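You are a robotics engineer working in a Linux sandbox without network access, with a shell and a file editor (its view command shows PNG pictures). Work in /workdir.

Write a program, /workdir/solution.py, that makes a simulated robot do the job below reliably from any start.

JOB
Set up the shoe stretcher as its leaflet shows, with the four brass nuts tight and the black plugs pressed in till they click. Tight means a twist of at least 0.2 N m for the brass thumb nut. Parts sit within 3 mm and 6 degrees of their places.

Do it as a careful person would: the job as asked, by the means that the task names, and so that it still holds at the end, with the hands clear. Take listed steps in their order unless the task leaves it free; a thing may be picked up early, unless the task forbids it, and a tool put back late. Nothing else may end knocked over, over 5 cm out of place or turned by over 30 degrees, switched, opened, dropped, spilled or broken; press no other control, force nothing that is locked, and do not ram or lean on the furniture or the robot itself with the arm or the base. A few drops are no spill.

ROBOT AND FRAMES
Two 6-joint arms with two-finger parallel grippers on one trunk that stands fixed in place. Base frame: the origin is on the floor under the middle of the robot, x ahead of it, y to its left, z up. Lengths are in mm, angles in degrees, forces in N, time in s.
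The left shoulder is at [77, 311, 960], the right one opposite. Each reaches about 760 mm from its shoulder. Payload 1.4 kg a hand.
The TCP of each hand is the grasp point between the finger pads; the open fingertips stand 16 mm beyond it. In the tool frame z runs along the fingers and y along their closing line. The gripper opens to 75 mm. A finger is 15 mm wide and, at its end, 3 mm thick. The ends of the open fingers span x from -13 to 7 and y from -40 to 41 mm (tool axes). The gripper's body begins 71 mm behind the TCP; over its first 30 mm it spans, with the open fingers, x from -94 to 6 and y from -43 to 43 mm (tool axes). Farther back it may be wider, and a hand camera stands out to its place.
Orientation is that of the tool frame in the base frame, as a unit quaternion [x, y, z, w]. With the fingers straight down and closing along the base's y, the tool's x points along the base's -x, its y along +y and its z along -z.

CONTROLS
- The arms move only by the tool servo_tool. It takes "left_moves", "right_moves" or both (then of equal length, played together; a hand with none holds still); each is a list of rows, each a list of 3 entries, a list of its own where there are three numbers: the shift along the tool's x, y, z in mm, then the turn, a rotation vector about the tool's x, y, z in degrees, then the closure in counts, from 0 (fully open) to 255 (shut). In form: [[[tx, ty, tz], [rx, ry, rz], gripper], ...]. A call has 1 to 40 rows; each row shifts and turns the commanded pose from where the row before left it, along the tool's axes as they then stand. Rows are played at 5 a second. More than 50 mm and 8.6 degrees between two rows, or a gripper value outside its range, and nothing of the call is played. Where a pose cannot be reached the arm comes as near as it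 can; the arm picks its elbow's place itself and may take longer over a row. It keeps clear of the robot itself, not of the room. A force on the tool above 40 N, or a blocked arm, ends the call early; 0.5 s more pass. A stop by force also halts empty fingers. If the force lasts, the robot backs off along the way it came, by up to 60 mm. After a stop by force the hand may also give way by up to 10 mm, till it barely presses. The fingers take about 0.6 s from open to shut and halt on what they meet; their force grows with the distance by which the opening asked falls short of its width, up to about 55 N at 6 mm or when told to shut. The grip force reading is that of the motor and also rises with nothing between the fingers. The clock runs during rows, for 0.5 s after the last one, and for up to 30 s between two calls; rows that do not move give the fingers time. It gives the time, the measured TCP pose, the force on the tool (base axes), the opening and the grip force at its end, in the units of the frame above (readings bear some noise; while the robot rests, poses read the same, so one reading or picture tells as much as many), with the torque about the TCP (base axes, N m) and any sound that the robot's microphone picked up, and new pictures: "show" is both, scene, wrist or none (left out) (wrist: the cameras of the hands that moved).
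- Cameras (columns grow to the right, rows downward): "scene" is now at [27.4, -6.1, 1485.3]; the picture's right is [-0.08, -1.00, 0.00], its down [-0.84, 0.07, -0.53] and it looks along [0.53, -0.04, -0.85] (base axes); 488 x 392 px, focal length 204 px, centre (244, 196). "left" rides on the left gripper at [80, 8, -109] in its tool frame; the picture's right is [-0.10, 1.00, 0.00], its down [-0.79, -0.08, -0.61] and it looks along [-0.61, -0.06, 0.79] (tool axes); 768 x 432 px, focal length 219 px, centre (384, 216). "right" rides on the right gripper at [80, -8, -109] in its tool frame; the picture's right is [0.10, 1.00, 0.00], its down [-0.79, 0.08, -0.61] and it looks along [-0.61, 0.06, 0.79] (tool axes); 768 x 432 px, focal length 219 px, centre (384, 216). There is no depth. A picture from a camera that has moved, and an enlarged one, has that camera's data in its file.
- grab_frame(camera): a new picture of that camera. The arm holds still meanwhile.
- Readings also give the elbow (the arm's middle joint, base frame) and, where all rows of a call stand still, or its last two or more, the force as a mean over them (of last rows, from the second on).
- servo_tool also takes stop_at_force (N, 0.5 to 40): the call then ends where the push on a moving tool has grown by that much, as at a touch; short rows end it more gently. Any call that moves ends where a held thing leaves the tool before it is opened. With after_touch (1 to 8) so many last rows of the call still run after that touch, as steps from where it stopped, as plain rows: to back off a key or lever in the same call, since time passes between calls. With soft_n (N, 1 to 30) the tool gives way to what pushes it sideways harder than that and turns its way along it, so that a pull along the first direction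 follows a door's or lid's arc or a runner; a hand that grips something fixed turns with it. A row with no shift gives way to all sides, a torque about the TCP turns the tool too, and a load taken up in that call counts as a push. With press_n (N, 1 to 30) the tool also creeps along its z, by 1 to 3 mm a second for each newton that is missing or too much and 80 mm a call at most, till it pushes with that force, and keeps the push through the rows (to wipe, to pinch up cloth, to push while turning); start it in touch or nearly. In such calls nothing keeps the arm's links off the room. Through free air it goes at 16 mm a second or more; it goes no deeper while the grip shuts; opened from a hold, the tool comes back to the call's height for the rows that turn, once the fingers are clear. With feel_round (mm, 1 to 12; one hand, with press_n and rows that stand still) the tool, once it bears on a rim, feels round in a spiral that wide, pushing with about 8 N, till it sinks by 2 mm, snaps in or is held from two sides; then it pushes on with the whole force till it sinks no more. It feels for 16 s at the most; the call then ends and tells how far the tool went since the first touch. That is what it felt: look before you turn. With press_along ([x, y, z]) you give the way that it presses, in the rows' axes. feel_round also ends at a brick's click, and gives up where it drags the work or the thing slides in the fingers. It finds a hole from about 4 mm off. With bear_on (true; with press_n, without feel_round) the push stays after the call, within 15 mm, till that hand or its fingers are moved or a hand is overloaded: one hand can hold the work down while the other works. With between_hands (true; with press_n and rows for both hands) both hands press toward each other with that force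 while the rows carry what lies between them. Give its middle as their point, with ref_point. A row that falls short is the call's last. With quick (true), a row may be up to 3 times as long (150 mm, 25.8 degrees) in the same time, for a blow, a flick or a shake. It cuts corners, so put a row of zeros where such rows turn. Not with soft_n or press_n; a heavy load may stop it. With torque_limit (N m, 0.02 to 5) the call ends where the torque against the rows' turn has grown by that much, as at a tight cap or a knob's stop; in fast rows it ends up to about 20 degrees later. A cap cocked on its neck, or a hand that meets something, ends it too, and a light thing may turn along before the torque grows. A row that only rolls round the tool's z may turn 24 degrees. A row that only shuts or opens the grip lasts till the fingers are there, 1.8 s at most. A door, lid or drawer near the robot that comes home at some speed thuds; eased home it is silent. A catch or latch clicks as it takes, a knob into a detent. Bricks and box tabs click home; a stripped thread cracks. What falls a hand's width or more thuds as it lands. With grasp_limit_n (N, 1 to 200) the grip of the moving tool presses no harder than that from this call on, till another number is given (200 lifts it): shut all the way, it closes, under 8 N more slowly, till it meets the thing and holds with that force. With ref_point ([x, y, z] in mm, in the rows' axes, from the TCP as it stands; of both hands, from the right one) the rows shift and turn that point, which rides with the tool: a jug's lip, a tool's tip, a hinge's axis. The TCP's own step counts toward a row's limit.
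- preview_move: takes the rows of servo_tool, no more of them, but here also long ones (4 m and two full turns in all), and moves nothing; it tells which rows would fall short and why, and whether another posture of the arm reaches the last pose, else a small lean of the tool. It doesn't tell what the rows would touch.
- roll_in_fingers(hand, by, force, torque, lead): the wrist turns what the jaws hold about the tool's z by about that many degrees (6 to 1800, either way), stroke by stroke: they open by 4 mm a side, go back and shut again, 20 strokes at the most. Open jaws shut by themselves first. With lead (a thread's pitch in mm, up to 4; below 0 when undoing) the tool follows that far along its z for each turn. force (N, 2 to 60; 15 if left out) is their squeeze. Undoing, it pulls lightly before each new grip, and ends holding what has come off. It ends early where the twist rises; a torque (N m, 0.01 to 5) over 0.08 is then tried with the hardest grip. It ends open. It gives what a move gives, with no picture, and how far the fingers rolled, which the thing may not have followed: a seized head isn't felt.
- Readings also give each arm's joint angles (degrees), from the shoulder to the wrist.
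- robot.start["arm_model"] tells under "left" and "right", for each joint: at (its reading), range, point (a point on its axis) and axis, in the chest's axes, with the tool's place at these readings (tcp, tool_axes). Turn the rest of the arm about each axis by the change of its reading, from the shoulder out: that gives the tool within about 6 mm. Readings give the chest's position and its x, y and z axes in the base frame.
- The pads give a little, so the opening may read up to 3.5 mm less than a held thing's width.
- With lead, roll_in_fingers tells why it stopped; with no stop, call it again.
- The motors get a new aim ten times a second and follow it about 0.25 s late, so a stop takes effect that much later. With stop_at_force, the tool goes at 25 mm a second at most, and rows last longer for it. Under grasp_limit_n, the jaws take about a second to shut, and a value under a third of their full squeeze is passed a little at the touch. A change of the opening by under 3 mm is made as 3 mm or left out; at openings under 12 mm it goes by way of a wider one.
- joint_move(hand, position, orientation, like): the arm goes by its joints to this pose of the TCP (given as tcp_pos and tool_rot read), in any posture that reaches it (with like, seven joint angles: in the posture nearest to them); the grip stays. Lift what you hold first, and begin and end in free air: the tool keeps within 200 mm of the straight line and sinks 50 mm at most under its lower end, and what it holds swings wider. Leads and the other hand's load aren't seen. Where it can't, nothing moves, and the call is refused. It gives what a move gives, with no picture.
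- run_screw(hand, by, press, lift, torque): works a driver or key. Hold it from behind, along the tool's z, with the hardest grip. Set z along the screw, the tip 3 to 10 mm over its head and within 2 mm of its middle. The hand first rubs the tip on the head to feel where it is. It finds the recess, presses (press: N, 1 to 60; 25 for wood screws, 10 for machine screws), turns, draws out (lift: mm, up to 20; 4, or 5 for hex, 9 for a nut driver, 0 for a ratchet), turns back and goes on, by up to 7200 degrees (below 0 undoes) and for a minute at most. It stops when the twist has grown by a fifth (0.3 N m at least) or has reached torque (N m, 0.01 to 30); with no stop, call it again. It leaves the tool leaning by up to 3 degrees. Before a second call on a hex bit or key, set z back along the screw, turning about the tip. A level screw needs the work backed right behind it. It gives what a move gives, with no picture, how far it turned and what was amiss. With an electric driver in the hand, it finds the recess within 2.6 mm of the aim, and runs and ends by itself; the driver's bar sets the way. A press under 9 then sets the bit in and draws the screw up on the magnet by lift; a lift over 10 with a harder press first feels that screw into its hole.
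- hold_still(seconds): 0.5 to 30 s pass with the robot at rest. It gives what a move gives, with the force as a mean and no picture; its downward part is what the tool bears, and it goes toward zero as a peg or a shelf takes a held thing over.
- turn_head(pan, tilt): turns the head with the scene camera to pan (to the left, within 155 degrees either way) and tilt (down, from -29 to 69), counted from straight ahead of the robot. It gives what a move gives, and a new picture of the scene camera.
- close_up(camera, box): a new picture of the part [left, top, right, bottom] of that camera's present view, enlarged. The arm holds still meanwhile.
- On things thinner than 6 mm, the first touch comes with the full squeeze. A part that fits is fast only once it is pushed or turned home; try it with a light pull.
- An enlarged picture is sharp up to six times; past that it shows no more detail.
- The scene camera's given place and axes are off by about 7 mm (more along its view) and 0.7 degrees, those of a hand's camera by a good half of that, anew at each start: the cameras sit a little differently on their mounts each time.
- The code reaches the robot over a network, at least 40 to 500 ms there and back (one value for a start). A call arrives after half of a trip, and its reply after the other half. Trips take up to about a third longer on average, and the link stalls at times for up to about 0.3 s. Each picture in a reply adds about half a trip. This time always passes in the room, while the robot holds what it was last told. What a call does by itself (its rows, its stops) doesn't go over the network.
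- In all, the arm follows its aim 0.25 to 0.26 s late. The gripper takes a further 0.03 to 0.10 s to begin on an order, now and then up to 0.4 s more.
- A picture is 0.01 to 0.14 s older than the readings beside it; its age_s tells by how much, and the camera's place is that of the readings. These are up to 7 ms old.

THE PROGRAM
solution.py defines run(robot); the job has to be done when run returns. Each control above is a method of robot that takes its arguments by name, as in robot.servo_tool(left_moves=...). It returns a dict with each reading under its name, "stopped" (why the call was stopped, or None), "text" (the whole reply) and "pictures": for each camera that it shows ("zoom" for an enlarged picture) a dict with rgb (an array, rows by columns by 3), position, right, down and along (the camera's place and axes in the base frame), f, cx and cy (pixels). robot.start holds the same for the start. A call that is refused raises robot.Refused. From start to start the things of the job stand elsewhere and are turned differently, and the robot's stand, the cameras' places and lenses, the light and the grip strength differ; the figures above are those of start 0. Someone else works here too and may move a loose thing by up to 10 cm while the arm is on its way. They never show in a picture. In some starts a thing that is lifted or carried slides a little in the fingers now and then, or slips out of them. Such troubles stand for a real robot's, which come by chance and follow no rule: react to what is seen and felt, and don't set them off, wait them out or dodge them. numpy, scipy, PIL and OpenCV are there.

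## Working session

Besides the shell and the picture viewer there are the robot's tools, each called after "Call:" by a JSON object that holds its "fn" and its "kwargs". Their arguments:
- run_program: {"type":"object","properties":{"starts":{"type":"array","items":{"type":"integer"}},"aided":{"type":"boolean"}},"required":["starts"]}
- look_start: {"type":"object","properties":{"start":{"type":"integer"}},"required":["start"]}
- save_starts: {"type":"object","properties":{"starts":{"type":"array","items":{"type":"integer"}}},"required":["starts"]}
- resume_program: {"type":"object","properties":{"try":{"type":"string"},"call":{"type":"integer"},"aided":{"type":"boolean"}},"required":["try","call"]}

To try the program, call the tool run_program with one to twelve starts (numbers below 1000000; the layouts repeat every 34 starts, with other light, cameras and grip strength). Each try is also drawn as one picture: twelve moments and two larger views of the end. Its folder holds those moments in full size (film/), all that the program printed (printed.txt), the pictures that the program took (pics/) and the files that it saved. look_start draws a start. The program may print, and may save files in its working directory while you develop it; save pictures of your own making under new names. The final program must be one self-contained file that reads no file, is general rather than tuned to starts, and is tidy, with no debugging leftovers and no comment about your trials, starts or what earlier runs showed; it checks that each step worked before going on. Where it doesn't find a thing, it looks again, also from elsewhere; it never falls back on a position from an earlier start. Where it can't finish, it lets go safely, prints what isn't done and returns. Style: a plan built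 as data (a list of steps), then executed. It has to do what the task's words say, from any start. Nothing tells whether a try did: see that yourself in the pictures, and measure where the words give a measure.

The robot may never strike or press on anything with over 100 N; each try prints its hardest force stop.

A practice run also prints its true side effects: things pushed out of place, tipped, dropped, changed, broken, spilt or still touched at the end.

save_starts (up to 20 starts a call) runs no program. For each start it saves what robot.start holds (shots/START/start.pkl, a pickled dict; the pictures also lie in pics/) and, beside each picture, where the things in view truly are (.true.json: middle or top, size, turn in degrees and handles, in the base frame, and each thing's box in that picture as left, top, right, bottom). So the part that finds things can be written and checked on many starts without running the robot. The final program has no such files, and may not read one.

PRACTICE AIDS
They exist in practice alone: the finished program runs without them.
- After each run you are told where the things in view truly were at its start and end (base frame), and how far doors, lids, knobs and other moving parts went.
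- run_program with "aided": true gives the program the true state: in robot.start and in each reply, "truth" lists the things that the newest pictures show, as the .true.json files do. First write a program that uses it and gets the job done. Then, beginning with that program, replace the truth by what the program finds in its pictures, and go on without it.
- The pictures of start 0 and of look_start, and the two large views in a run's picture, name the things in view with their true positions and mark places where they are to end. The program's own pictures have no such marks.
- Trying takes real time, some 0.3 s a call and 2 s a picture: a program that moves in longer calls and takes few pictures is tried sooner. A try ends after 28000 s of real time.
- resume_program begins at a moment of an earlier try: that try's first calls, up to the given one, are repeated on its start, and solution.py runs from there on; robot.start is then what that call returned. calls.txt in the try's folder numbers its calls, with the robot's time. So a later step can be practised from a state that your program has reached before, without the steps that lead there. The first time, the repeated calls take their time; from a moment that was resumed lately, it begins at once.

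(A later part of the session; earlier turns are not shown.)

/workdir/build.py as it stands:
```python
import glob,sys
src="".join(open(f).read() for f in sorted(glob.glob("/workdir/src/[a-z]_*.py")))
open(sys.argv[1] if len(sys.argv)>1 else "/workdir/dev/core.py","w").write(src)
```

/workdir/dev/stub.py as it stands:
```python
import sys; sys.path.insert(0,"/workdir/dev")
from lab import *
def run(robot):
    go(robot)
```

```bash
cd /workdir; cat src/d_arm.py
```

```text
# ---------------------------------------------------------------- the arms

SIDES = {"left": -1, "right": 1}
LOWEST = np.array([-148, -88, 29, -88, 2, -118.])
HIGHEST = np.array([173, 118, 165, 88, 178, 118.])
PARKED = np.array([-60, -10, 105, 75, 90, 0.])
UPPER_ARM, FOREARM, ELBOW_OFFSET, WRIST, TCP = 264., 245., 60., 74., (44., 0., 166.4)
STIFFNESS = np.radians([80, 80, 80, 10, 10, 10])
MASSES = ((1, (0, 0, 130), 1.4), (2, (-50, 0, 125), 1.), (3, (0, 0, 50), .45), (4, (0, 0, 30), .4),
          (5, (0, 0, 70), .7))


class Trouble(Exception):
    """Something did not go as planned."""


def links(sign, q):
    """The frames of the six links and of the tool, in the robot's base frame."""
    steps = (shift(60, -300 * sign, 960) @ turn("z", sign * q[..., 0]), shift(x=20) @ turn("y", q[..., 1]),
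             shift(z=UPPER_ARM) @ turn("y", q[..., 2]), shift(-ELBOW_OFFSET, 0, FOREARM) @ turn("y", q[..., 3]),
             shift(z=WRIST) @ turn("x", sign * (q[..., 4] - 90)), turn("z", sign * q[..., 5]), shift(*TCP))
    frames = [steps[0]]
    for step in steps[1:]:
        frames.append(frames[-1] @ step)
    return frames


def angles(sign, tool):
    """The joint angles for a tool pose in the robot's base frame; NaN beyond reach."""
    wrist = (tool @ shift(*np.negative(TCP)))[..., :3, 3] - (60, -300 * sign, 960)
    swing = np.degrees(np.arctan2(wrist[..., 1], wrist[..., 0]))
    local = turn("z", -swing) @ tool
    aside = -np.degrees(np.arcsin(np.clip(local[..., 1, 2], -1, 1)))
    pitch = np.arctan2(local[..., 0, 2], local[..., 2, 2]) % (2 * np.pi)
    out = np.hypot(wrist[..., 0], wrist[..., 1]) - 20 - WRIST * np.sin(pitch)
    up = wrist[..., 2] - WRIST * np.cos(pitch)
    fore = np.hypot(FOREARM, ELBOW_OFFSET)
    cosine = (out ** 2 + up ** 2 - UPPER_ARM ** 2 - fore ** 2) / (2 * UPPER_ARM * fore)
    bend = np.arccos(np.where(np.abs(cosine) <= 1, cosine, np.nan))
    shoulder = np.degrees(np.arctan2(out, up) - np.arctan2(fore * np.sin(bend), UPPER_ARM + fore * np.cos(bend)))
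    elbow = np.degrees(bend + np.arctan2(ELBOW_OFFSET, FOREARM))
    roll = heading(turn("x", -aside) @ turn("y", -np.degrees(pitch)) @ local)
    return np.stack([sign * swing, shoulder, elbow, np.degrees(pitch) - shoulder - elbow, 90 + sign * aside,
                     sign * roll], -1)


def joint_axes(sign, frames):
    return [factor * link[..., :3, k] for link, k, factor in zip(frames, (2, 1, 1, 1, 0, 2), (sign, 1, 1, 1, sign, sign))]


def gravity(sign, q):
    """The torque (N m) of the arm's weight on each joint."""
    frames = links(sign, q)
    axes, torque = joint_axes(sign, frames), np.zeros(q.shape)
    for k, centre, mass in MASSES:
        place = (frames[k] @ np.append(centre, 1))[..., :3]
        for j in range(1, k + 1):
            arm = place - frames[j][..., :3, 3]
            torque[..., j] += mass * 9.81e-3 * (arm[..., 0] * axes[j][..., 1] - arm[..., 1] * axes[j][..., 0])
    return torque


def within(q, margin=3.):
    return ((q > LOWEST + margin) & (q < HIGHEST - margin)).all(-1)


def hand_pose(yaw, tilt):
    """Fingers down and closing across the heading yaw, leaning by tilt so that they point along it."""
    return turn("z", yaw) @ turn("y", 180 - np.asarray(tilt, float))


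class Calibration:
    """Where a hand and its camera truly are for given joint readings, learnt from views of the plate.

    The unknowns: each joint's offset, sag under load and play, the camera's mount, and the arm's base.
    The arm is set up so that its offsets leave the hand's home place as read, which ties the base to them."""

    USUAL = np.r_[0, .2, -.5, 0, 0, 0, 0, .04, .06, .42, .55, 0, -.14, -.06, -.02, -.06, -.13, -.09,
                  0, 0, 0, -.15, 0, 0, 1, 0, -1, 0, -.85, 0]
    DOUBT = spread(.5, .7, .6, 3.5, 1.5, 2.5, .001, .03, .05, .15, .3, .001, *[.04] * 6,
                   3, 3, 3.5, .3, .35, .35, 10, 10, 2.5, .35, .5, 1)
    WOBBLE = spread(.45, .45, .45, .1, .1, .1)

    def __init__(self, sign, base):
        self.sign, self.base = sign, base
        self.mount = frame(np.array([[.0998 * sign, -.7882, -.6073], [.995, .0791 * sign, .0609 * sign],
                                     [0, -.6103, .7922]]), (80, -7.8 * sign, -109.4))
        self.mount = twist(untwist(self.mount))
        self.tie = np.array([(0, -4.9 * sign, 0), (.5, 0, 1), (4.5, 0, 1.6), (4.15, 0, -.7), (0, 2.3 * sign, 0), (0, -.7 * sign, 0)])
        self.values, self.doubt = self.USUAL.copy(), self.DOUBT.copy()
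        self.views, self.finger_views = [], []

    def tool(self, q, play, load=None, values=None):
        v = self.values if values is None else values
        load = gravity(self.sign, q) if load is None else load
        true = q + v[..., :6] + v[..., 6:12] * load + v[..., 12:18] * play
        return self.robot(v) @ links(self.sign, true)[6]

    def robot(self, values=None):
        v, shoulder = self.values if values is None else values, shift(60, -300 * self.sign, 960)
        return self.base @ shoulder @ shift(*np.moveaxis(v[..., :6] @ self.tie, -1, 0)) @ twist(v[..., 24:30]) @ inv(shoulder)

    def frames(self, q):
        true = q + self.values[:6] + self.values[6:12] * gravity(self.sign, q)
        return [self.robot() @ link for link in links(self.sign, true)]

    def camera(self, values=None):
        return self.mount @ twist((self.values if values is None else values)[..., 18:24])

    def joints(self, tool, play=0.):
        v = self.values
        true = angles(self.sign, inv(self.robot()) @ tool)
        return true - v[:6] - v[6:12] * gravity(self.sign, true - v[:6]) - v[12:18] * play

    def varied(self):
        return self.values + np.vstack([np.zeros(30), .01 * np.eye(30)])

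    def camera_doubt(self, q, play):
        """The covariance of the camera's pose, in its own frame."""
        cameras = self.tool(q, play, values=self.varied()) @ self.camera(self.varied())
        slope = untwist(inv(cameras[0]) @ cameras[1:]).T / .01
        return slope @ self.doubt @ slope.T + carried(self.WOBBLE, self.mount)

    def learn(self, q, play, fit):
        """Takes in a fit of the plate."""
        wobble = carried(self.WOBBLE, self.mount @ fit.pose)
        told = np.linalg.inv(np.linalg.inv(fit.told + 1e-6 * np.eye(6)) + wobble)
        self.views.append((q, play.copy(), gravity(self.sign, q), fit.pose, np.linalg.cholesky(told).T))
        self.solve()

    def learn_fingers(self, fit):
        """Takes in a fit of the hand's own fingertips."""
        told = np.linalg.inv(np.linalg.inv(fit.told + 1e-6 * np.eye(6)) + spread(.3, .2, .3, .3, .3, .3))
        self.finger_views.append((fit.pose, np.linalg.cholesky(told).T))
        self.solve()

    def solve(self):
        prior = np.linalg.inv(self.DOUBT)
        for _ in range(3):
            varied, misses = self.varied()[:, None], []
            if self.views:
                q, play, load, pose, root = (np.array(column) for column in zip(*self.views))
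                miss = untwist(self.tool(q, play, load, varied) @ self.camera(varied) @ pose)
                misses.append((root @ miss[..., None])[..., 0])
            if self.finger_views:
                pose, root = (np.array(column) for column in zip(*self.finger_views))
                misses.append((root @ untwist(self.camera(varied) @ pose)[..., None])[..., 0])
            miss = np.concatenate(misses, 1)
            slope = ((miss[1:] - miss[0]) / .01).reshape(30, -1).T
            trust = np.repeat(1 / (1 + (miss[0] ** 2).sum(1) / 30), 6)
            self.doubt = np.linalg.inv(prior + slope.T @ (trust[:, None] * slope))
            self.values = self.values - self.doubt @ (slope.T @ (trust * miss[0].ravel()) + prior @ (self.values - self.USUAL))


def lag(sign, q, way):
    """How far a joint's command must lead it to move it that way against its friction."""
    load = gravity(sign, q)
    return way * (np.array([.28, .6, .8, 1.1, 1., .78]) + (0, .11, 0, .1, .1, 0) * np.abs(load)) - (0, .03, 0, 0, 0, 0) * load


class Arm:
    """One arm: its readings, its commanded pose, moves that allow for its friction, and tool poses that have failed."""

    def __init__(self, link, name):
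        self.link, self.name, self.sign = link, name, SIDES[name]
        self.q, self.play, self.grip, self.white = None, np.zeros(6), 0, None
        self.calibration, self.bias, self.misses = Calibration(self.sign, np.eye(4)), np.zeros(3), 0
        self.shunned = []

    def read(self, reply):
        self.measured = frame(Rotation.from_quat(reply[self.name + "_tool_rot"]).as_matrix(), reply[self.name + "_tcp_pos"])
        coarse = np.delete(np.array(reply[self.name + "_joint angles"], float), 2)
        tools = links(self.sign, coarse + np.vstack([np.zeros(6), .01 * np.eye(6)]))[6]
        scale = 1 / np.array([.1, .1, .1, .035, .035, .035])
        slope = (untwist(inv(tools[0]) @ tools[1:]) * scale).T / .01
        miss = untwist(inv(tools[0]) @ self.measured) * scale
        q = coarse + np.linalg.solve(slope.T @ slope + np.eye(6) / .03 ** 2, slope.T @ miss)
        if self.q is None:
            self.command = self.measured
        else:
            self.play = np.clip(self.play + (q - self.q) / .12, -1, 1)
        self.q, self.gap = q, reply[self.name + "_finger_gap"]
        self.force = np.array(reply.get(self.name + "_mean force", reply[self.name + "_force"]))
        self.torque = np.array(reply[self.name + "_ft_torque"])

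    def tool(self):
        return self.calibration.tool(self.q, self.play)

    def camera(self):
        return self.tool() @ self.calibration.camera()

    def shoulder(self):
        return self.calibration.frames(self.q)[0][:3, 3]

    def correct(self, miss):
        """Learns by how much the hand misses its aims at the place where it is."""
        self.misses += 1
        self.bias = np.clip(self.bias + np.clip(miss, -4, 4) * max(1 / (self.misses + .8), .3), -7, 7)

    def send(self, commands, grip=None, rest=2, **options):
        """Plays commanded joint angles, one row each; the reason if the robot stopped."""
        if not np.isfinite(commands).all():
            raise Trouble("the place is out of reach")
        self.grip = self.grip if grip is None else grip
        poses = list(links(self.sign, np.array(commands))[6]) if len(commands) else []
        rows = []
        for pose in poses:
            step = untwist(inv(self.command) @ pose)
            n = int(max(np.linalg.norm(step[:3]) / 45, np.linalg.norm(step[3:]) / 8)) + 1
            for k in range(n, 0, -1):
                step = untwist(inv(self.command) @ pose) / k
                rows.append([step[:3].tolist(), step[3:].tolist(), self.grip])
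                self.command = self.command @ twist(step)
        rows += [[[0, 0, 0], [0, 0, 0], self.grip]] * rest
        for first in range(0, len(rows), 40):
            reply = self.link.call("servo_tool", **{self.name + "_moves": rows[first:first + 40]}, **options)
            if reply["stopped"] or any("out of reach" in key for key in reply):
                for arm in self.link.arms.values():
                    arm.relax()
                if reply["stopped"] or first + 40 < len(poses):
                    return reply["stopped"] or "the arm fell short"
        return None

    def relax(self):
        """Makes the pose where the hand stands the commanded one."""
        self.command = self.measured
        try:
            self.link.call("joint_move", hand=self.name, position=self.command[:3, 3].tolist(),
                           orientation=Rotation.from_matrix(self.command[:3, :3]).as_quat().tolist())
        except self.link.robot.Refused:
            pass

    def yielding(self, q, point, force, torque=(0, 0, 0)):
        """How far the commands must lead the soft joints for the hand to exert this wrench at a world point."""
        frames, robot = links(self.sign, q), inv(self.calibration.base)
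        point, force, torque = at(robot, point), robot[:3, :3] @ force, robot[:3, :3] @ torque
        return np.stack([(axis * (np.cross(point - link[..., :3, 3], force) / 1000 + torque)).sum(-1)
                         for link, axis in zip(frames, joint_axes(self.sign, frames))], -1) / STIFFNESS

    def lead(self, path):
        """The commands that take the joints along a path of joint angles."""
        where, way, ways = self.q.copy(), np.zeros(6), []
        for q in path:
            moves = np.abs(q - where) > (.04, .04, .05, .1, .1, .2)
            way = np.where(moves, np.sign(q - where), way)
            where = np.where(moves, q, where)
            ways.append(way)
        return path + lag(self.sign, path, np.array(ways))

    def swing_path(self, start, end, step=30.):
        tools = links(self.sign, start + np.linspace(0, 1, 9)[:, None] * (end - start))[6]
        moves = untwist(inv(tools[:-1]) @ tools[1:])
        length = np.maximum(np.linalg.norm(moves[:, :3], axis=1), 5 * np.linalg.norm(moves[:, 3:], axis=1)).sum()
        return start + np.linspace(0, 1, int(length / step) + 2)[1:, None] * (end - start)

    def line_path(self, start, end, step):
        move = untwist(inv(start) @ end)
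        n = int(max(np.linalg.norm(move[:3]), 3 * np.linalg.norm(move[3:])) / step) + 1
        poses = start @ twist(np.linspace(0, 1, n + 1)[:, None] * move)
        path = self.calibration.joints(poses)
        return self.calibration.joints(poses[1:], np.clip(self.play + (path[1:] - path[0]) / .12, -1, 1))

    def swing(self, q, **options):
        return self.send(self.lead(self.swing_path(self.q, q)), **options)

    def line(self, end, step=8., **options):
        return self.send(self.lead(self.line_path(self.tool(), end, step)), **options)

    def set_grip(self, gap, **options):
        return self.send([], int(round(np.clip(255 * (1 - gap / 75), 0, 255))), **{"rest": 4} | options)

    def look(self, points=None):
        """A picture of the hand's camera, enlarged to the given world points."""
        if points is None:
            return View(self.link.call("grab_frame", camera=self.name)["pictures"][self.name], self.white)
        return self.link.zoom(self.name, at(inv(self.camera()), points), self.white)


class Link:
    """The robot, with every reply passed on to the arms."""

    def __init__(self, robot):
        self.robot, self.heard = robot, []
        self.lenses = {name: View(picture, np.ones(3)) for name, picture in robot.start["pictures"].items()}
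        self.arms = {name: Arm(self, name) for name in SIDES}
        for arm in self.arms.values():
            arm.read(robot.start)

    def call(self, control, **arguments):
        reply = getattr(self.robot, control)(**arguments)
        self.heard += [reply["heard"]] if "heard" in reply else []
        if "left_tcp_pos" in reply:
            for arm in self.arms.values():
                arm.read(reply)
        return reply

    def zoom(self, camera, points, white):
        """A picture enlarged to points given in the camera's frame."""
        lens = self.lenses[camera]
        pixels = np.clip(lens.pixels(points), 0, lens.size)
        half = lens.size * np.clip((np.ptp(pixels, axis=0) / lens.size).max(), 1 / 6, 1) / 2
        middle = np.clip((pixels.min(0) + pixels.max(0)) / 2, half, lens.size - half)
        corners = [int(round(v)) for v in (*(middle - half), *(middle + half))]
        return View(self.call("close_up", camera=camera, box=corners)["pictures"]["zoom"], white)

    def overview(self, points):
        """One large picture of the head's camera, joined from enlargements, that shows the points (base frame)."""
        picture = self.call("grab_frame", camera="scene")["pictures"]["scene"]
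        lens, zoom = View(picture), 5
        pixels = np.clip(lens.pixels(at(inv(lens.given), points)), 0, lens.size)
        tile = lens.size // zoom
        count = np.minimum(np.ceil(np.ptp(pixels, axis=0) / (tile - 1)), zoom).astype(int)
        size = count * (tile - 1) + 1
        corner = np.clip((pixels.min(0) + pixels.max(0) - size) / 2, 0, lens.size - size).astype(int)
        whole = dict(picture, rgb=np.zeros((*(size[::-1] * zoom), 3), np.uint8), f=lens.f * zoom,
                     cx=(picture["cx"] - corner[0]) * zoom, cy=(picture["cy"] - corner[1]) * zoom)
        for place in np.ndindex(*count):
            first = corner + place * (tile - 1)
            part = self.call("close_up", camera="scene", box=[*first.tolist(), *(first + tile).tolist()])["pictures"]["zoom"]
            k = whole["f"] / part["f"]
            move = [[k, 0, whole["cx"] - .5 - k * (part["cx"] - .5)], [0, k, whole["cy"] - .5 - k * (part["cy"] - .5)]]
            same = picture["rgb"][first[1]:first[1] + tile[1], first[0]:first[0] + tile[0]]
            cv2.warpAffine(cv2.convertScaleAbs(part["rgb"], alpha=same.mean() / part["rgb"].mean()), np.array(move),
                           whole["rgb"].shape[1::-1], whole["rgb"], cv2.INTER_LINEAR, cv2.BORDER_TRANSPARENT)
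        return whole
```

```bash
cd /workdir; cat src/e_search.py; cat dev/lab.py dev/ck.py
```

```text
# ---------------------------------------------------------------- finding the parts

RESTING = {kind: shift(-shape.centre[0], -shape.centre[1]) for kind, shape in SHAPES.items()}
RESTING["plug"] = shift(z=9) @ turn("y", -90) @ shift(z=-4)
STOCK = {kind: 1 if "toe" in kind else 4 if kind in ("plug", "nut") else 2 for kind in SHAPES}
CELL, SURE = 2., 1.32


def resting(kind, x, y, yaw):
    """The pose of a loose part with its middle at x, y; a plug lies with its stem along yaw."""
    return shift(x, y, TABLE) @ turn("z", yaw) @ RESTING[kind]


def spot(kind, pose):
    """The x, y and yaw of a loose part."""
    flat = pose @ inv(RESTING[kind])
    return flat[0, 3], flat[1, 3], heading(flat)


def rise(kind, pose):
    """How far over the table a loose part lies."""
    return (pose @ inv(RESTING[kind]))[2, 3] - TABLE


def tipped(angle):
    """The pose of a plug that leans on its dome, in the frame of one that lies flat at that place."""
    pose = turn("y", -90 - angle) @ shift(z=-4)
    return inv(RESTING["plug"]) @ shift(z=-at(pose, SHAPES["plug"].points)[:, 2].min()) @ pose


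DOWNS = ball(1, 0, 1200)
NEARBY = np.argsort(-DOWNS @ DOWNS.T)[:, :24]


def leaning(kind, downs):
    """The poses of a part with these directions of its own pointing down, over the origin and touching z = 0."""
    axes = unit(np.cross(downs, DOWN) + (1e-6, 0, 0)) * np.degrees(np.arccos(downs @ DOWN))[:, None]
    poses = twist(np.c_[0 * downs, axes]) @ shift(*-SHAPES[kind].centre)
    return shift(z=-at(poses, SHAPES[kind].points)[..., 2].min(-1)) @ poses


class Lies:
    """What becomes of a part that is let go with each of DOWNS, in its own frame, pointing down.

    Its middle sinks by drop, and it may end so many quarter turns from lying properly. Tips are its wrong ways of lying."""

    def __init__(self, kind):
        shape = SHAPES[kind]
        grid = box(*np.linspace(shape.points.min(0), shape.points.max(0), 24).T)
        inside = np.any([(np.c_[grid, np.ones(len(grid))] @ solid.planes.T).max(1) < 0 for solid in shape.solids], 0)
        height = (DOWNS @ (shape.points - grid[inside].mean(0)).T).max(1)
        ends = NEARBY[np.arange(len(DOWNS)), height[NEARBY].argmin(1)]
        for _ in range(6):
            ends = ends[ends]
        upright = np.abs(DOWNS @ DOWN) if kind in ("heel riser", "wedge") else DOWNS @ DOWN
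        turns = np.round(np.arccos(upright) / (np.pi / 2)) * (kind != "plug")
        self.drop, self.turns = height - height[ends], np.maximum(turns[ends], turns[ends][NEARBY].mean(1))
        downs = []
        for end in sorted(set(ends[turns[ends] > 0]), key=lambda end: -(ends == end).sum()):
            down = DOWNS[end] if kind != "nut" else np.array([np.hypot(*DOWNS[end, :2]), 0, DOWNS[end, 2]])
            if all(down @ other < .96 for other in downs):
                downs.append(down)
        self.tips = list(inv(RESTING[kind]) @ leaning(kind, np.array(downs))) if downs else []


LIES = {kind: Lies(kind) for kind in SHAPES}


def disc(radius):
    n = 2 * int(round(radius / CELL)) + 1
    return cv2.getStructuringElement(cv2.MORPH_ELLIPSE, (n, n))


def polygon(shape, corners):
    mask = np.zeros(shape, np.uint8)
    hull = cv2.convexHull(np.round(16 * corners[:, 1::-1]).astype(np.int32))
    return cv2.fillConvexPoly(mask, hull, 1, shift=4)


class Plan:
    """A view redrawn on a level plane of the world; rows run along x and columns along y."""

    def __init__(self, view, camera, low, high, z, cover=()):
        self.low, self.z, self.eye = np.array(low, float), z, camera[:3, 3]
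        x, y = np.meshgrid(*(np.arange(a, b, CELL) for a, b in zip(low, high)), indexing="ij")
        self.points = np.stack([x, y, z + 0 * x], -1)
        seen = at(inv(camera), self.points.reshape(-1, 3)).reshape(self.points.shape)
        self.rgb, self.valid = view.sample(view.pixels(seen)), view.shows(seen, 1)
        for shape, pose in cover:
            for solid in shape.solids:
                self.valid[self.valid] = ~solid.hides(inv(pose)[:3, 3], at(inv(pose), seen[self.valid]), 1.)
        self.colourless = ramp(tones(self.rgb)[1], .11, .05)

    def cells(self, points):
        """Where world points appear in the plan."""
        ray = points - self.eye
        return (self.eye[:2] + ray[..., :2] * (self.z - self.eye[2]) / np.minimum(ray[..., 2:], -1) - self.low) / CELL

    def contrast(self, brightness):
        """How much lighter each cell is than its wider surroundings, as a logarithm."""
        light = np.where(self.valid, np.log(brightness + 8), 0).astype(np.float32)
        ground = cv2.morphologyEx(cv2.medianBlur(light, 3), cv2.MORPH_CLOSE, np.ones((31, 31), np.uint8))
        return light - cv2.blur(cv2.morphologyEx(ground, cv2.MORPH_OPEN, np.ones((21, 21), np.uint8)), (9, 9))

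    def likeness(self, stuff):
        if stuff == "black":
            on_colour = 1 - cv2.blur(self.colourless, (21, 21))
            return ramp(self.contrast(self.rgb.max(-1)) - .45 * on_colour, -.5, -1.) * self.colourless
        if stuff == "grey":
            return ramp(np.abs(self.contrast(self.rgb.min(-1))), .06, .2) * self.colourless
        return likeness(stuff, self.rgb)

    def pits(self):
        light = np.log(self.rgb.sum(-1) + 24)
        return ramp(cv2.morphologyEx(light, cv2.MORPH_BLACKHAT, disc(8)), .25, .8) * self.valid


def spins_freely(kind, tip):
    return kind == "nut" and abs(tip[2, 2]) > .9


def suggest(view, camera, kind, tip, low, high, cover):
    """Rough flat poses with their middles between low and high where the view looks like this part, tipped so."""
    shape = SHAPES[kind]
    stuff, reach = shape.solids[0].stuff, shape.radius + 30
    top = TABLE + (9 if kind == "plug" else at(RESTING[kind] @ tip, shape.points)[:, 2].max())
    plan = Plan(view, camera, np.subtract(low, reach), np.add(high, reach), top, cover)
    like, pits = plan.likeness(stuff) * plan.valid, plan.pits().astype(np.float32)
    like = np.where(plan.valid, like, .3).astype(np.float32)
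    if stuff == "grey" and tip[2, 2] > .9:
        seeds = cv2.dilate(np.uint8((pits > .5) & (cv2.blur(plan.colourless, (11, 11)) > .8)),
                           disc(5.5 + np.abs(shape.holes[:, 0] - shape.centre[0]).max()))
    else:
        seeds = cv2.morphologyEx(np.uint8(like > .5), cv2.MORPH_OPEN, disc(4))
        if stuff == "black":
            seeds &= 1 - cv2.dilate(cv2.erode(seeds, disc(22)), disc(26))
        seeds = cv2.dilate(seeds, disc(6))
    half, found = int(reach / CELL), []
    seeds[:half], seeds[-half:], seeds[:, :half], seeds[:, -half:] = 0, 0, 0, 0
    for rows, columns in ndimage.find_objects(ndimage.label(seeds)[0]):
        around = slice(rows.start - half, rows.stop + half), slice(columns.start - half, columns.stop + half)
        middle = plan.points[rows, columns].mean((0, 1))
        yaws = np.arange(0, 360, 360 if spins_freely(kind, tip) else 5 if "toe" in kind else 10)
        scores = []
        for yaw in yaws:
            pose = resting(kind, *middle[:2], yaw) @ tip
            rims = shape.rims(at(inv(pose), plan.eye))
            origin, size = plan.cells(middle) - half, (2 * half + 1,) * 2
            pieces = [polygon(size, plan.cells(at(pose, solid.points)) - origin) for solid in shape.solids]
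            body = np.max(pieces, 0)
            holes = sum((polygon(size, plan.cells(at(pose, rim[0] - rim[2])) - origin) for rim in rims), 0 * body)
            ring = cv2.dilate(body, disc(6)) - cv2.dilate(body, disc(2))
            weights = (body > holes) / body.sum() - .7 * ring / ring.sum()
            score = cv2.matchTemplate(like[around], weights.astype(np.float32), cv2.TM_CCORR)
            if rims:
                weights = holes / holes.sum() - 3 * (body > cv2.dilate(holes, disc(2))) / body.sum()
                score += (.9 if stuff == "grey" else .3) * cv2.matchTemplate(pits[around], weights.astype(np.float32), cv2.TM_CCORR)
            scores.append(score * seeds[rows, columns])
        scores = np.array(scores)
        peaks = scores == ndimage.maximum_filter(scores, (7, 9, 9), mode=("wrap", "nearest", "nearest"))
        peaks = np.argwhere(peaks & (scores > max(.5, scores.max() - .3)))
        for k, i, j in sorted(peaks, key=lambda peak: -scores[tuple(peak)])[:8]:
            found.append((scores[k, i, j], resting(kind, *plan.points[rows, columns][i, j, :2], yaws[k])))
    return found


def settle(view, camera, kind, flat, cover, widths=(5, 3, 1.5, 1), tip=np.eye(4)):
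    """Fits a part that rests on the table, or raised on other things; gives its flat pose in the world and the fit."""
    raised = rise(kind, flat) > 1
    if kind == "plug":
        up, slant = 1.5 if raised else .5, .4
    else:
        up, slant = (4, 10) if raised else (1, 3) if lean(tip) > 1 else (.5, .4)
    doubt = carried(spread(5, 5, up, slant, slant, .01 if spins_freely(kind, tip) else 10), RESTING[kind] @ tip)
    fit = track(view, SHAPES[kind], inv(camera) @ flat @ tip, doubt, cover, widths)
    flat = camera @ fit.pose @ inv(tip)
    return flat if raised else resting(kind, *spot(kind, flat)), fit


class Part:
    """A part of the kit. Tip is how it leans from lying flat; a plug is ambiguous until its two ends are told apart."""

    def __init__(self, kind, pose, tip=np.eye(4), merit=1.):
        self.kind, self.pose, self.tip, self.merit = kind, pose, tip, merit
        self.fitted, self.ambiguous = False, kind == "plug"

    @property
    def shape(self):
        return SHAPES[self.kind]

    def middle(self):
        return at(self.pose, self.shape.centre)

    def tumbled(self):
        return self.kind != "plug" and lean(self.tip) > 1

    def echoes(self, other, eye):
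        """Whether the two could be one and the same thing to a camera at eye."""
        aside = np.linalg.norm(np.cross(unit(self.middle() - eye), other.middle() - eye))
        return self.shape.solids[0].stuff == other.shape.solids[0].stuff and aside < min(.6 * self.shape.radius, 15)

    def overlaps(self, other):
        return any((solid.planes @ np.append(at(inv(a.pose), b.middle()), 1)).max() < 5
                   for a, b in ((self, other), (other, self)) for solid in a.shape.solids)


def ways_to_lie(kinds, upset=()):
    """Each kind flat on the table, and those that may have fallen in any way and on other things too: kind, tip and rises."""
    return [*((kind, np.eye(4), (0, 9, 17, 29, 43) if kind in upset else (0,)) for kind in kinds),
            *((kind, tip, (0, 17)) for kind in kinds if kind in upset for tip in LIES[kind].tips)]


def find_parts(view, camera, ways, low, high, cover=(), known=(), supported=None):
    """The parts that the view shows lying in these ways, besides the known ones; the surest first."""
    def new(part, others):
        return not any(part.overlaps(other) or part.echoes(other, camera[:3, 3]) for other in others)

    found, kept = [], []
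    for kind, tip, rises in ways:
        for (score, flat), height in product(suggest(view, camera, kind, tip, low, high, cover), rises):
            ray = camera[:3, 3] - at(flat @ tip, SHAPES[kind].centre)
            flat = shift(*ray * height / ray[2]) @ flat
            if new(Part(kind, flat @ tip), known):
                widths = (9, 6, 4, 3, 1.5, 1) if height or lean(tip) > 1 else (5, 3, 1.5, 1)
                flat, fit = settle(view, camera, kind, flat, cover, widths, tip)
                unusual = .12 * (height > 0) + .1 * (lean(tip) > 1)
                found.append(Part(kind, flat @ tip, tip, fit.share + .5 * fit.holes + .5 * min(score, 1) - unusual))
    for part in sorted(filter(supported, found), key=lambda part: -part.merit):
        if new(part, [*known, *kept]):
            kept.append(part)
    return kept


def find_plate(view, height=757.):
    """The pose of the base plate in the head's camera, or None."""
    plan = Plan(view, view.given, (150, -500), (850, 500), height)
    red = cv2.morphologyEx(np.uint8(plan.valid * plan.likeness("red") > .5), cv2.MORPH_OPEN, disc(10))
    labels, count = ndimage.label(red)
    if not count:
        return None
    cells = plan.points[labels == np.bincount(labels.ravel())[1:].argmax() + 1][:, :2]
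    (x, y), _, angle = cv2.minAreaRect(cells.astype(np.float32))
    guess = inv(view.given) @ shift(x, y, height) @ turn("z", (angle + 45) % 90 - 45)
    fit = track(view, PLATE, guess, spread(15, 15, 15, .7, .7, 3), (), (14, 9, 6, 3, 1.5, 1))
    return fit.pose if fit.share > .5 else None
"""dev harness: overlays, logs, checkpoints"""
import os
os.environ.setdefault("OMP_NUM_THREADS","1"); os.environ.setdefault("OPENBLAS_NUM_THREADS","1")
import core as K, numpy as np, cv2, pickle, copy, time, traceback
from core import *
np.set_printoptions(precision=1,suppress=True,linewidth=220)
N=[0]; LOG=[]; OV={"on":True}
def note(*w): print(N[0],*[("%.2f"%x if isinstance(x,float) else x) for x in w],file=open("notes.txt","a"))
K.note=note
_call=K.Link.call
KNOWN=("left_","right_","chest","head","right joints","left joints","text","stopped","pictures","clock","stops so far")
def call(s,control,**kw):
    r=_call(s,control,**kw); N[0]+=1
    LOG.append({k:v for k,v in r.items() if k!="pictures"}|dict(n=N[0],call=control,kw=kw,cmd={h:a.command.copy() for h,a in s.arms.items()},q={h:a.q for h,a in s.arms.items()}))
    if r.get("stopped"): note("   !",control,r["stopped"])
    x={k:v for k,v in r.items() if not k.startswith(KNOWN) and not(isinstance(v,str) and v=="" and (k=="taken" or "f, cx" in k))}
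    if x: note("   +",x)
    return r
K.Link.call=call
_track=K.track
def track(view,shape,guess,doubt,cover=(),*a,**k):
    f=_track(view,shape,guess,doubt,cover,*a,**k)
    kind=[k_ for k_,v in SHAPES.items() if v is shape]
    if kind and kind[0] in OV.get("dump",()) and view.size[0]<1000:
        os.makedirs("views",exist_ok=True); v=copy.copy(view); v.rgb=v.rgb.astype(np.float16); pickle.dump((kind[0],v,f.pose,cover[:1],f.share),open(f"views/{N[0]:04d}.pkl","wb"))
    if not OV["on"] or view.size[0]>1000: return f
    if OV.get("view") is not view: OV.update(view=view,im=np.uint8(np.clip(view.rgb[...,::-1]/255,0,1)**.7*255).copy(),n=N[0])
    im=OV["im"]
    for pose,col in ((guess,(0,0,255)),(f.pose,(0,255,0))):
        for u in view.pixels(at(pose,visible_edges(view,shape,pose,cover)[1])).round().astype(int): im[u[1]:u[1]+(2 if col[1] else 1),u[0]:u[0]+(2 if col[1] else 1)]=col
    os.makedirs("ov",exist_ok=True); cv2.putText(im,str(OV["n"]),(3,16),0,.6,(255,0,255),2); cv2.imwrite(f"ov/{OV['n']:04d}.jpg",im,[1,88]); return f
K.track=track
def save(): pickle.dump(LOG,open("log.pkl","wb"))
def keep(name,job,extra=None):
    for l in job.link.lenses.values(): l.rgb=None
    r=job.link.robot; job.link.robot=None; os.makedirs("ck",exist_ok=True); pickle.dump((job,extra,N[0]),open(f"ck/{name}.pkl","wb")); job.link.robot=r; note("CHECKPOINT",name)
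def back(path,robot):
    job,extra,N[0]=pickle.load(open("/workdir/runs/"+path+".pkl","rb")); job.link.robot=robot; return job,extra
def upgrade(J):
    """bring an older checkpoint up to date"""
    for a in J.arms:
        if not hasattr(a,"shunned"): a.shunned=[]
        c=a.calibration
        if not hasattr(c,"tie"):
            k=Calibration(c.sign,c.base); k.views,k.finger_views=c.views,c.finger_views; [k.solve() for _ in range(4)]; a.calibration=k
    if not hasattr(J.room,"bare"): J.room.bare=J.room.table&(J.room.clutter<=TABLE); J.room.upset=set()
    for p in J.room.parts:
        p.kind=p.kind.replace("spare bar","plug stand")
        if not hasattr(p,"ambiguous"): p.ambiguous=p.kind=="plug"
    return J
def txt():
    r=LOG[-1]; note("     TEXT",[l for l in r["text"].split("\n") if l.split(":")[0] not in r])
def go(robot,ck=None,first=0,last=99):
    """run the plan from a checkpoint, keeping one after every step"""
    try:
        if ck:
            J,i=back(ck,robot); J.__class__=Job; upgrade(J); first=first or i+1
        else: J=Job(robot)
        for i,step in list(enumerate(PLAN))[first:last+1]:
            t=time.process_time(); ok=J.do(step); note("STEP",i,step.title,ok,"clock %.0f cpu %.0f"%(max([l.get("clock",0) for l in LOG[-9:]]+[0]),time.process_time()-t))
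            if not ok: print("FAILED",i,step.title); break
            keep(f"s{i}",J,i)
        else: print("DONE")
        J.withdraw()
    except Exception: traceback.print_exc(file=__import__("sys").stdout)
    save()
from lab import *
import lab,sys
K.note=print
def load(p):
    J,i,n=pickle.load(open("/workdir/runs/"+p+".pkl","rb"))
    for q in J.room.parts: q.kind=q.kind.replace("spare bar","plug stand")
    return upgrade(J)
def near(J,x,y): return min(J.room.parts,key=lambda p:np.linalg.norm(at(inv(J.room.robot),p.middle())[:2]-(x,y)))
def relmap(J,p,f="/workdir/v/m.png",r=220):
    room=J.room; rel=room.relief()
    H=np.clip((rel.heights/10+17)*4,0,255).astype(np.uint8); im=cv2.applyColorMap(H,cv2.COLORMAP_TURBO)
    T=cv2.resize(np.uint8(room.table),None,fx=2,fy=2,interpolation=0); im[(T==0)&(H==0)]=128
    c=(p.middle()[:2]-AREA[0]).astype(int); im=cv2.copyMakeBorder(im,r,r,r,r,0)[c[0]:c[0]+2*r,c[1]:c[1]+2*r].copy(); cv2.circle(im,(r,r),30,(255,255,255))
    return im[::-1,::-1]
```

```bash
cd /workdir; cat dev/t21.py dev/t25.py dev/t26.py dev/mos.py dev/t7.py dev/exp_top.py; ls runs | tail -40
```

```text
from ck import *
J=load("055_start1/ck/s6"); room=J.room
p=near(J,761,-217); print(p.kind,spot(p.kind,p.pose),at(inv(room.robot),p.middle()))
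for q in room.parts:
    if np.linalg.norm(q.middle()-p.middle())<220: print("  ",q.kind,np.array(spot(q.kind,q.pose)),at(inv(room.robot),q.middle()))
cv2.imwrite("/workdir/v/m.png",cv2.resize(relmap(J,p),None,fx=2,fy=2))
seat=PLAN[7].arguments[1]
rel=room.relief(p)
print(grip_costs(room,rel,p).min(1))
d=Drag(room,rel,p); print(d.cost)
print("shoulders",[a.shoulder() for a in J.arms], [np.linalg.norm((a.shoulder()-p.middle())[:2]) for a in J.arms])
tools,pulls,levers=Drag.contacts(p)
for a in J.arms:
    q=a.calibration.joints(tools); print(a.name,np.isfinite(q).all(1).sum(),within(q).sum(),np.isfinite(assess(a,rel,tools,Drag.SHUT,25)[0]).sum())
print(len(d.free_ways(room,rel,p)))
from ck import *
ims=[]
for ck,x,y in (("057_start31/ck/s4",242,-60),("057_start33/ck/s4",243,-186)):
    J=load(ck); room=J.room; p=near(J,x,y)
    print(p.kind,np.array(spot(p.kind,p.pose)),at(inv(room.robot),p.middle()))
    for q in room.parts:
        if np.linalg.norm(q.middle()-p.middle())<160: print("  ",q.kind,np.array(spot(q.kind,q.pose)),at(inv(room.robot),q.middle()),q.fitted)
    ims.append(cv2.resize(relmap(J,p,r=180),None,fx=2,fy=2))
    rel=room.relief(p); print(grip_costs(room,rel,p).min(1))
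    d=Drag(room,rel,p); print("drag",d.cost,len(d.free_ways(room,rel,p)))
    tools,pulls,levers=Drag.contacts(p)
    for a in J.arms:
        q=a.calibration.joints(tools); print(a.name,np.isfinite(q).all(1).sum(),within(q).sum(),np.isfinite(assess(a,rel,tools,Drag.SHUT,25)[0]).sum())
cv2.imwrite("/workdir/v/m.png",np.hstack(ims))
from ck import *
st=pickle.load(open("/workdir/shots/1/start.pkl","rb")); print([j["range"] for j in st["arm_model"]["right"]["joints"]] if "joints" in st["arm_model"]["right"] else st["arm_model"]["right"])
class A: pass
a=A(); a.sign=1; a.calibration=Calibration(1,np.eye(4))
HP=hand_points(a)
rng=np.random.default_rng(0)
for gap in (0.,30.,45.):
  FP=finger_points(gap)
  for h in (2.5,10,18,26):
    out=[]
    for roll in (0,20,40,60,90,112):
        best=(0,)
        for tilt in np.arange(40,85,1.):
            H=hand_pose(0,tilt)@turn("z",roll)
            tips=at(H,[(1,s*(gap/2+1),16) for s in (1,-1)]); low=min(at(H,FP)[:,2].min()+0,at(H,HP)[:,2].min()-6)
            mid=tips.mean(0)
            if mid[2]-low>h+4: continue
            r=np.arange(650,800,1.); T=shift(60+r-mid[0],-300-mid[1],740+h+2-mid[2])@H
            q=angles(1,T); ok=within(q,3)
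            if ok.any() and r[ok].max()>best[0]: best=(r[ok].max(),tilt)
        out.append("%d:%s"%(roll,tuple(int(x) for x in best)))
    print("gap",gap,"h",h,*out)
from ck import *
import json,glob
def picture(f):
    j=json.load(open(f[:-4]+".json")); j["rgb"]=np.ascontiguousarray(cv2.imread(f)[...,::-1]); return j
def mosaic(run,k=0):
    """the k-th overview of a run"""
    fs=sorted(glob.glob(f"/workdir/runs/{run}/pics/*.png"),key=lambda f:int(f.split("/")[-1].split("_")[0]))[3:]
    i=[i for i,f in enumerate(fs) if "scene" in f and "zoom" in fs[i+1]][k]; it=iter(fs[i:])
    class F:
        def call(s,c,**kw): return {"pictures":{"scene" if c=="grab_frame" else "zoom":picture(next(it))}}
    return View(Link.overview(F(),box((175,830),(-520,580),(740,))))
if __name__=="__main__":
    v=mosaic(sys.argv[1]); cv2.imwrite("/workdir/v/m.png",np.uint8(np.clip(v.rgb[...,::-1],0,255)))
    cam=inv(find_plate(v)); PL=v.given@inv(cam)
    for p in find_parts(v,cam,ways_to_lie(["plug"]),*SEARCHED): print(p.kind,round(p.merit,2),p.middle(),at(PL,p.middle()),v.pixels(at(inv(cam),p.middle())))
from t6 import *
class A:
    def __init__(s,n,B): s.name=n; s.sign=SIDES[n]; s.calibration=Calibration(s.sign,B); s.q=PARKED; s.shunned=[]
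    shoulder=Arm.shoulder
def room_of(st):
    PL,cam,ps=pickle.load(open("/workdir/dev/layouts.pkl","rb"))[st]
    try: table,H=pickle.load(open(f"/tmp/room{st}.pkl","rb"))
    except Exception:
        table,H=survey_table(table_plan(remosaic(st),cam),[(PLATE,np.eye(4)),(FITTINGS,np.eye(4))]+[(SHAPES[k],p) for k,p in ps]); pickle.dump((table,H),open(f"/tmp/room{st}.pkl","wb"))
    R=Room(inv(PL),[A(n,inv(PL)) for n in SIDES],type("P",(),{"valid":table})); R.table,R.clutter,R.parts=table,H,[Part(k,p) for k,p in ps]
    return R,PL
if __name__=="__main__":
  for st in map(int,sys.argv[1:]):
    room,PL=room_of(st); t=time.time(); out=[]
    PL2=[s.arguments for s in PLAN if s.action in ("slide_on","plug_in")]
    for i,(kind,S) in enumerate(PL2):
        ps=sorted([p for p in room.parts if p.kind==kind and not p.fitted],key=lambda p:p.pose[1,3]); ys=sorted(s[1,3] for k,s in PL2[i:] if k==kind)
        if kind=="instep block" and S[1,3]>0:
            for n in room.loose("nut"):
                a=grip_costs(room,room.relief(n),n).min(); b=grip_costs(room,room.relief(n,more=[(SHAPES[k],q) for k,q in [s.arguments for s in BLOCKS]]),n).min()
                if b>a+3: out.append("<nut %.0f->%.0f>"%(a,b)); n.pose=room.stops(room.relief(n),"nut")[0]
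        if not ps: continue
        p=ps[min(ys.index(S[1,3]),len(ps)-1)]; r=Route(room,room.relief(p),p,S)
        x,y,yaw=spot(kind,p.pose); b=at(PL,(x,y,0))
        if r.cost>11: out.append("%s:%.0f@%d,%d,%d"%("".join(w[0] for w in kind.split()[-2:]),r.cost,*b[:2],yaw))
        if r.cost>13+4*(kind=="plug"):
            d=Drag(room,room.relief(p),p); out.append("[drag %.0f"%d.cost)
            if np.isfinite(d.cost):
                p.pose=shift(*d.way)@p.pose; out.append("%s %s tilt %.0f q%s then %.0f]"%(d.arm.name,d.way[:2].round(),180-lean(d.tool),d.arm.calibration.joints(d.tool).round(),Route(room,room.relief(p),p,S).cost))
        p.pose,p.fitted=S,True
    print(st,"%.0fs"%(time.time()-t),*out)
import sys; sys.path.insert(0,"/workdir/dev")
from lab import *
def run(robot):
    J,i=back("056_start25/ck/s6",robot); J.__class__=Job; upgrade(J); room=J.room
    p=max(room.loose("heel block"),key=lambda p:p.middle()[1]); sgn=1
    try:
      for force,roll,tilt in ((4,0,15),(4,0,50),(4,65,55),(4,90,55),(8,90,55),(4,45,55),(4,0,0),(4,0,-20)):
        J.find_again(p); m0=p.middle(); arm=J.arms[0]
        inward=unit((arm.shoulder()-m0)*(1,1,0))*(1 if np.linalg.norm((arm.shoulder()-m0)[:2])>360 else -1)
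        pt=at(p.pose,(12,10,34)); yaw=0
        hands=np.array([hand_pose(yaw+d,t)@turn("z",roll*s) for d in (-8,-4,0,4,8) for t in (tilt,) for s in (1,-1)])
        FP=finger_points(-3.); W=at(hands,FP); tips=W[np.arange(len(W)),W[...,2].argmin(1)]
        tools=shift(*(pt-tips).T)@hands; cost=assess(arm,room.relief(p),tools,-3.,25)[0]; tool=tools[cost.argmin()]
        note("EXP",force,roll,cost.min(),180-lean(tool),arm.calibration.joints(tool))
        if not np.isfinite(cost.min()): continue
        arm.set_grip(0,rest=5); J.travel(arm,arm.calibration.joints(shift(z=25)@tool),rest=1)
        J.sink(arm,shift(z=7)@tool,18,(1.6,1.6,2.5)); J.move(arm,shift(z=-2)@tool,4); start=arm.tool(); way=16*p.pose[:3,0]*np.sign(p.pose[:3,0]@inward)
        note("from",start[:3,3]-tool[:3,3],arm.force)
        steps=np.linspace(0,1,7)[:,None]; path=arm.calibration.joints(shift(*(steps*way).T)@start); points=at(start,(0,0,16))+steps*way
        arm.send(arm.lead(path)+[arm.yielding(q,x,force*DOWN+.4*force*unit(way)) for q,x in zip(path,points)])
        note("dragged",arm.tool()[:3,3]-start[:3,3],arm.force); J.close_look(arm,p,30)
        J.move(arm,shift(z=30)@arm.tool(),6); J.find_again(p); note("MOVED",p.middle()-m0)
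    except Exception: traceback.print_exc(file=sys.stdout)
    save()
051_start7
052_start3
053_start0
053_start11
053_start12
053_start15
053_start2
053_start3
053_start5
053_start6
053_start7
053_start8
054_start0
054_start10
054_start4
054_start9
055_start1
055_start13
055_start14
055_start17
055_start18
055_start19
055_start3
055_start7
056_start20
056_start21
056_start22
056_start23
056_start24
056_start25
056_start26
056_start27
057_start28
057_start29
057_start30
057_start31
057_start32
057_start33
058_start25
059_start25
```

```bash
cd /workdir; python3 build.py; cp dev/stub.py solution.py; cd dev; python3 t25.py; cp ../v/m.png ../v/m25.png; python3 t21.py; cat t24.py
```

```text
heel riser [-182.     9.4  -98. ] [233.2 -43.1 746. ]
   heel riser [-98.  66.  -0.] [317.1  13.6 763. ] True
   heel riser [-182.     9.4  -98. ] [233.2 -43.1 746. ] False
   nut [-173.9   95.8    0. ] [241.3  43.4 747. ] False
   nut [-166.7  -85.7    0. ] [ 248.4 -138.1  747. ] False
[inf inf]
drag inf 2
left 1171 674 48
right 1344 767 63
heel riser [-181.7  -66.    85.8] [ 232.8 -191.3  746. ]
   heel riser [-98.  66.  -0.] [316.4 -59.3 763. ] True
   heel riser [-181.7  -66.    85.8] [ 232.8 -191.3  746. ] False
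   nut [-103.  -170.3    0. ] [ 311.6 -295.5  747. ] False
   wedge [-159.4 -213.9  -90.7] [ 255.2 -339.2  753. ] False
[inf inf]
drag inf 3
left 717 384 9
right 1344 789 136
wedge (np.float64(237.47966375530896), np.float64(-248.08076481247883), np.float64(172.62632482430618)) [ 750.6 -234.5  753. ]
   instep block [ 209.2 -324.9  114.9] [ 722.1 -311.2  750. ]
   wedge [ 237.5 -248.1  172.6] [ 750.6 -234.5  753. ]
   right inner toe [  77.4 -158.8  -10.7] [ 590.7 -144.7  753. ]
   plug [ 267.3 -406.4   44.2] [ 781.4 -391.5  749. ]
[inf inf]
inf
shoulders [array([-475. ,  268.1,  204.3]), array([-492.1, -333.2,  203.2])] [np.float64(879.7764042575836), np.float64(734.5180809540838)]
left 0 0 0
right 1 0 0
73
from ck import *
import glob
for f in sorted(glob.glob("/workdir/runs/05[67]_start*/ck/s3.pkl")):
    try: J=load(f[14:-4])
    except Exception as e: print(f,e); continue
    B=J.arms[0].calibration.base
    out=[]
    for a in J.arms:
        s=at(inv(B),a.shoulder()); out.append("%s %s off %s"%(a.name,s,a.calibration.values[:6]))
    far=sorted([(min(np.linalg.norm((a.shoulder()-p.middle())[:2]) for a in J.arms),p.kind) for p in J.room.parts if p.kind in NEEDED])[::-1][:3]
    print(f[14:26],*out,[(int(d),k) for d,k in far])
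```

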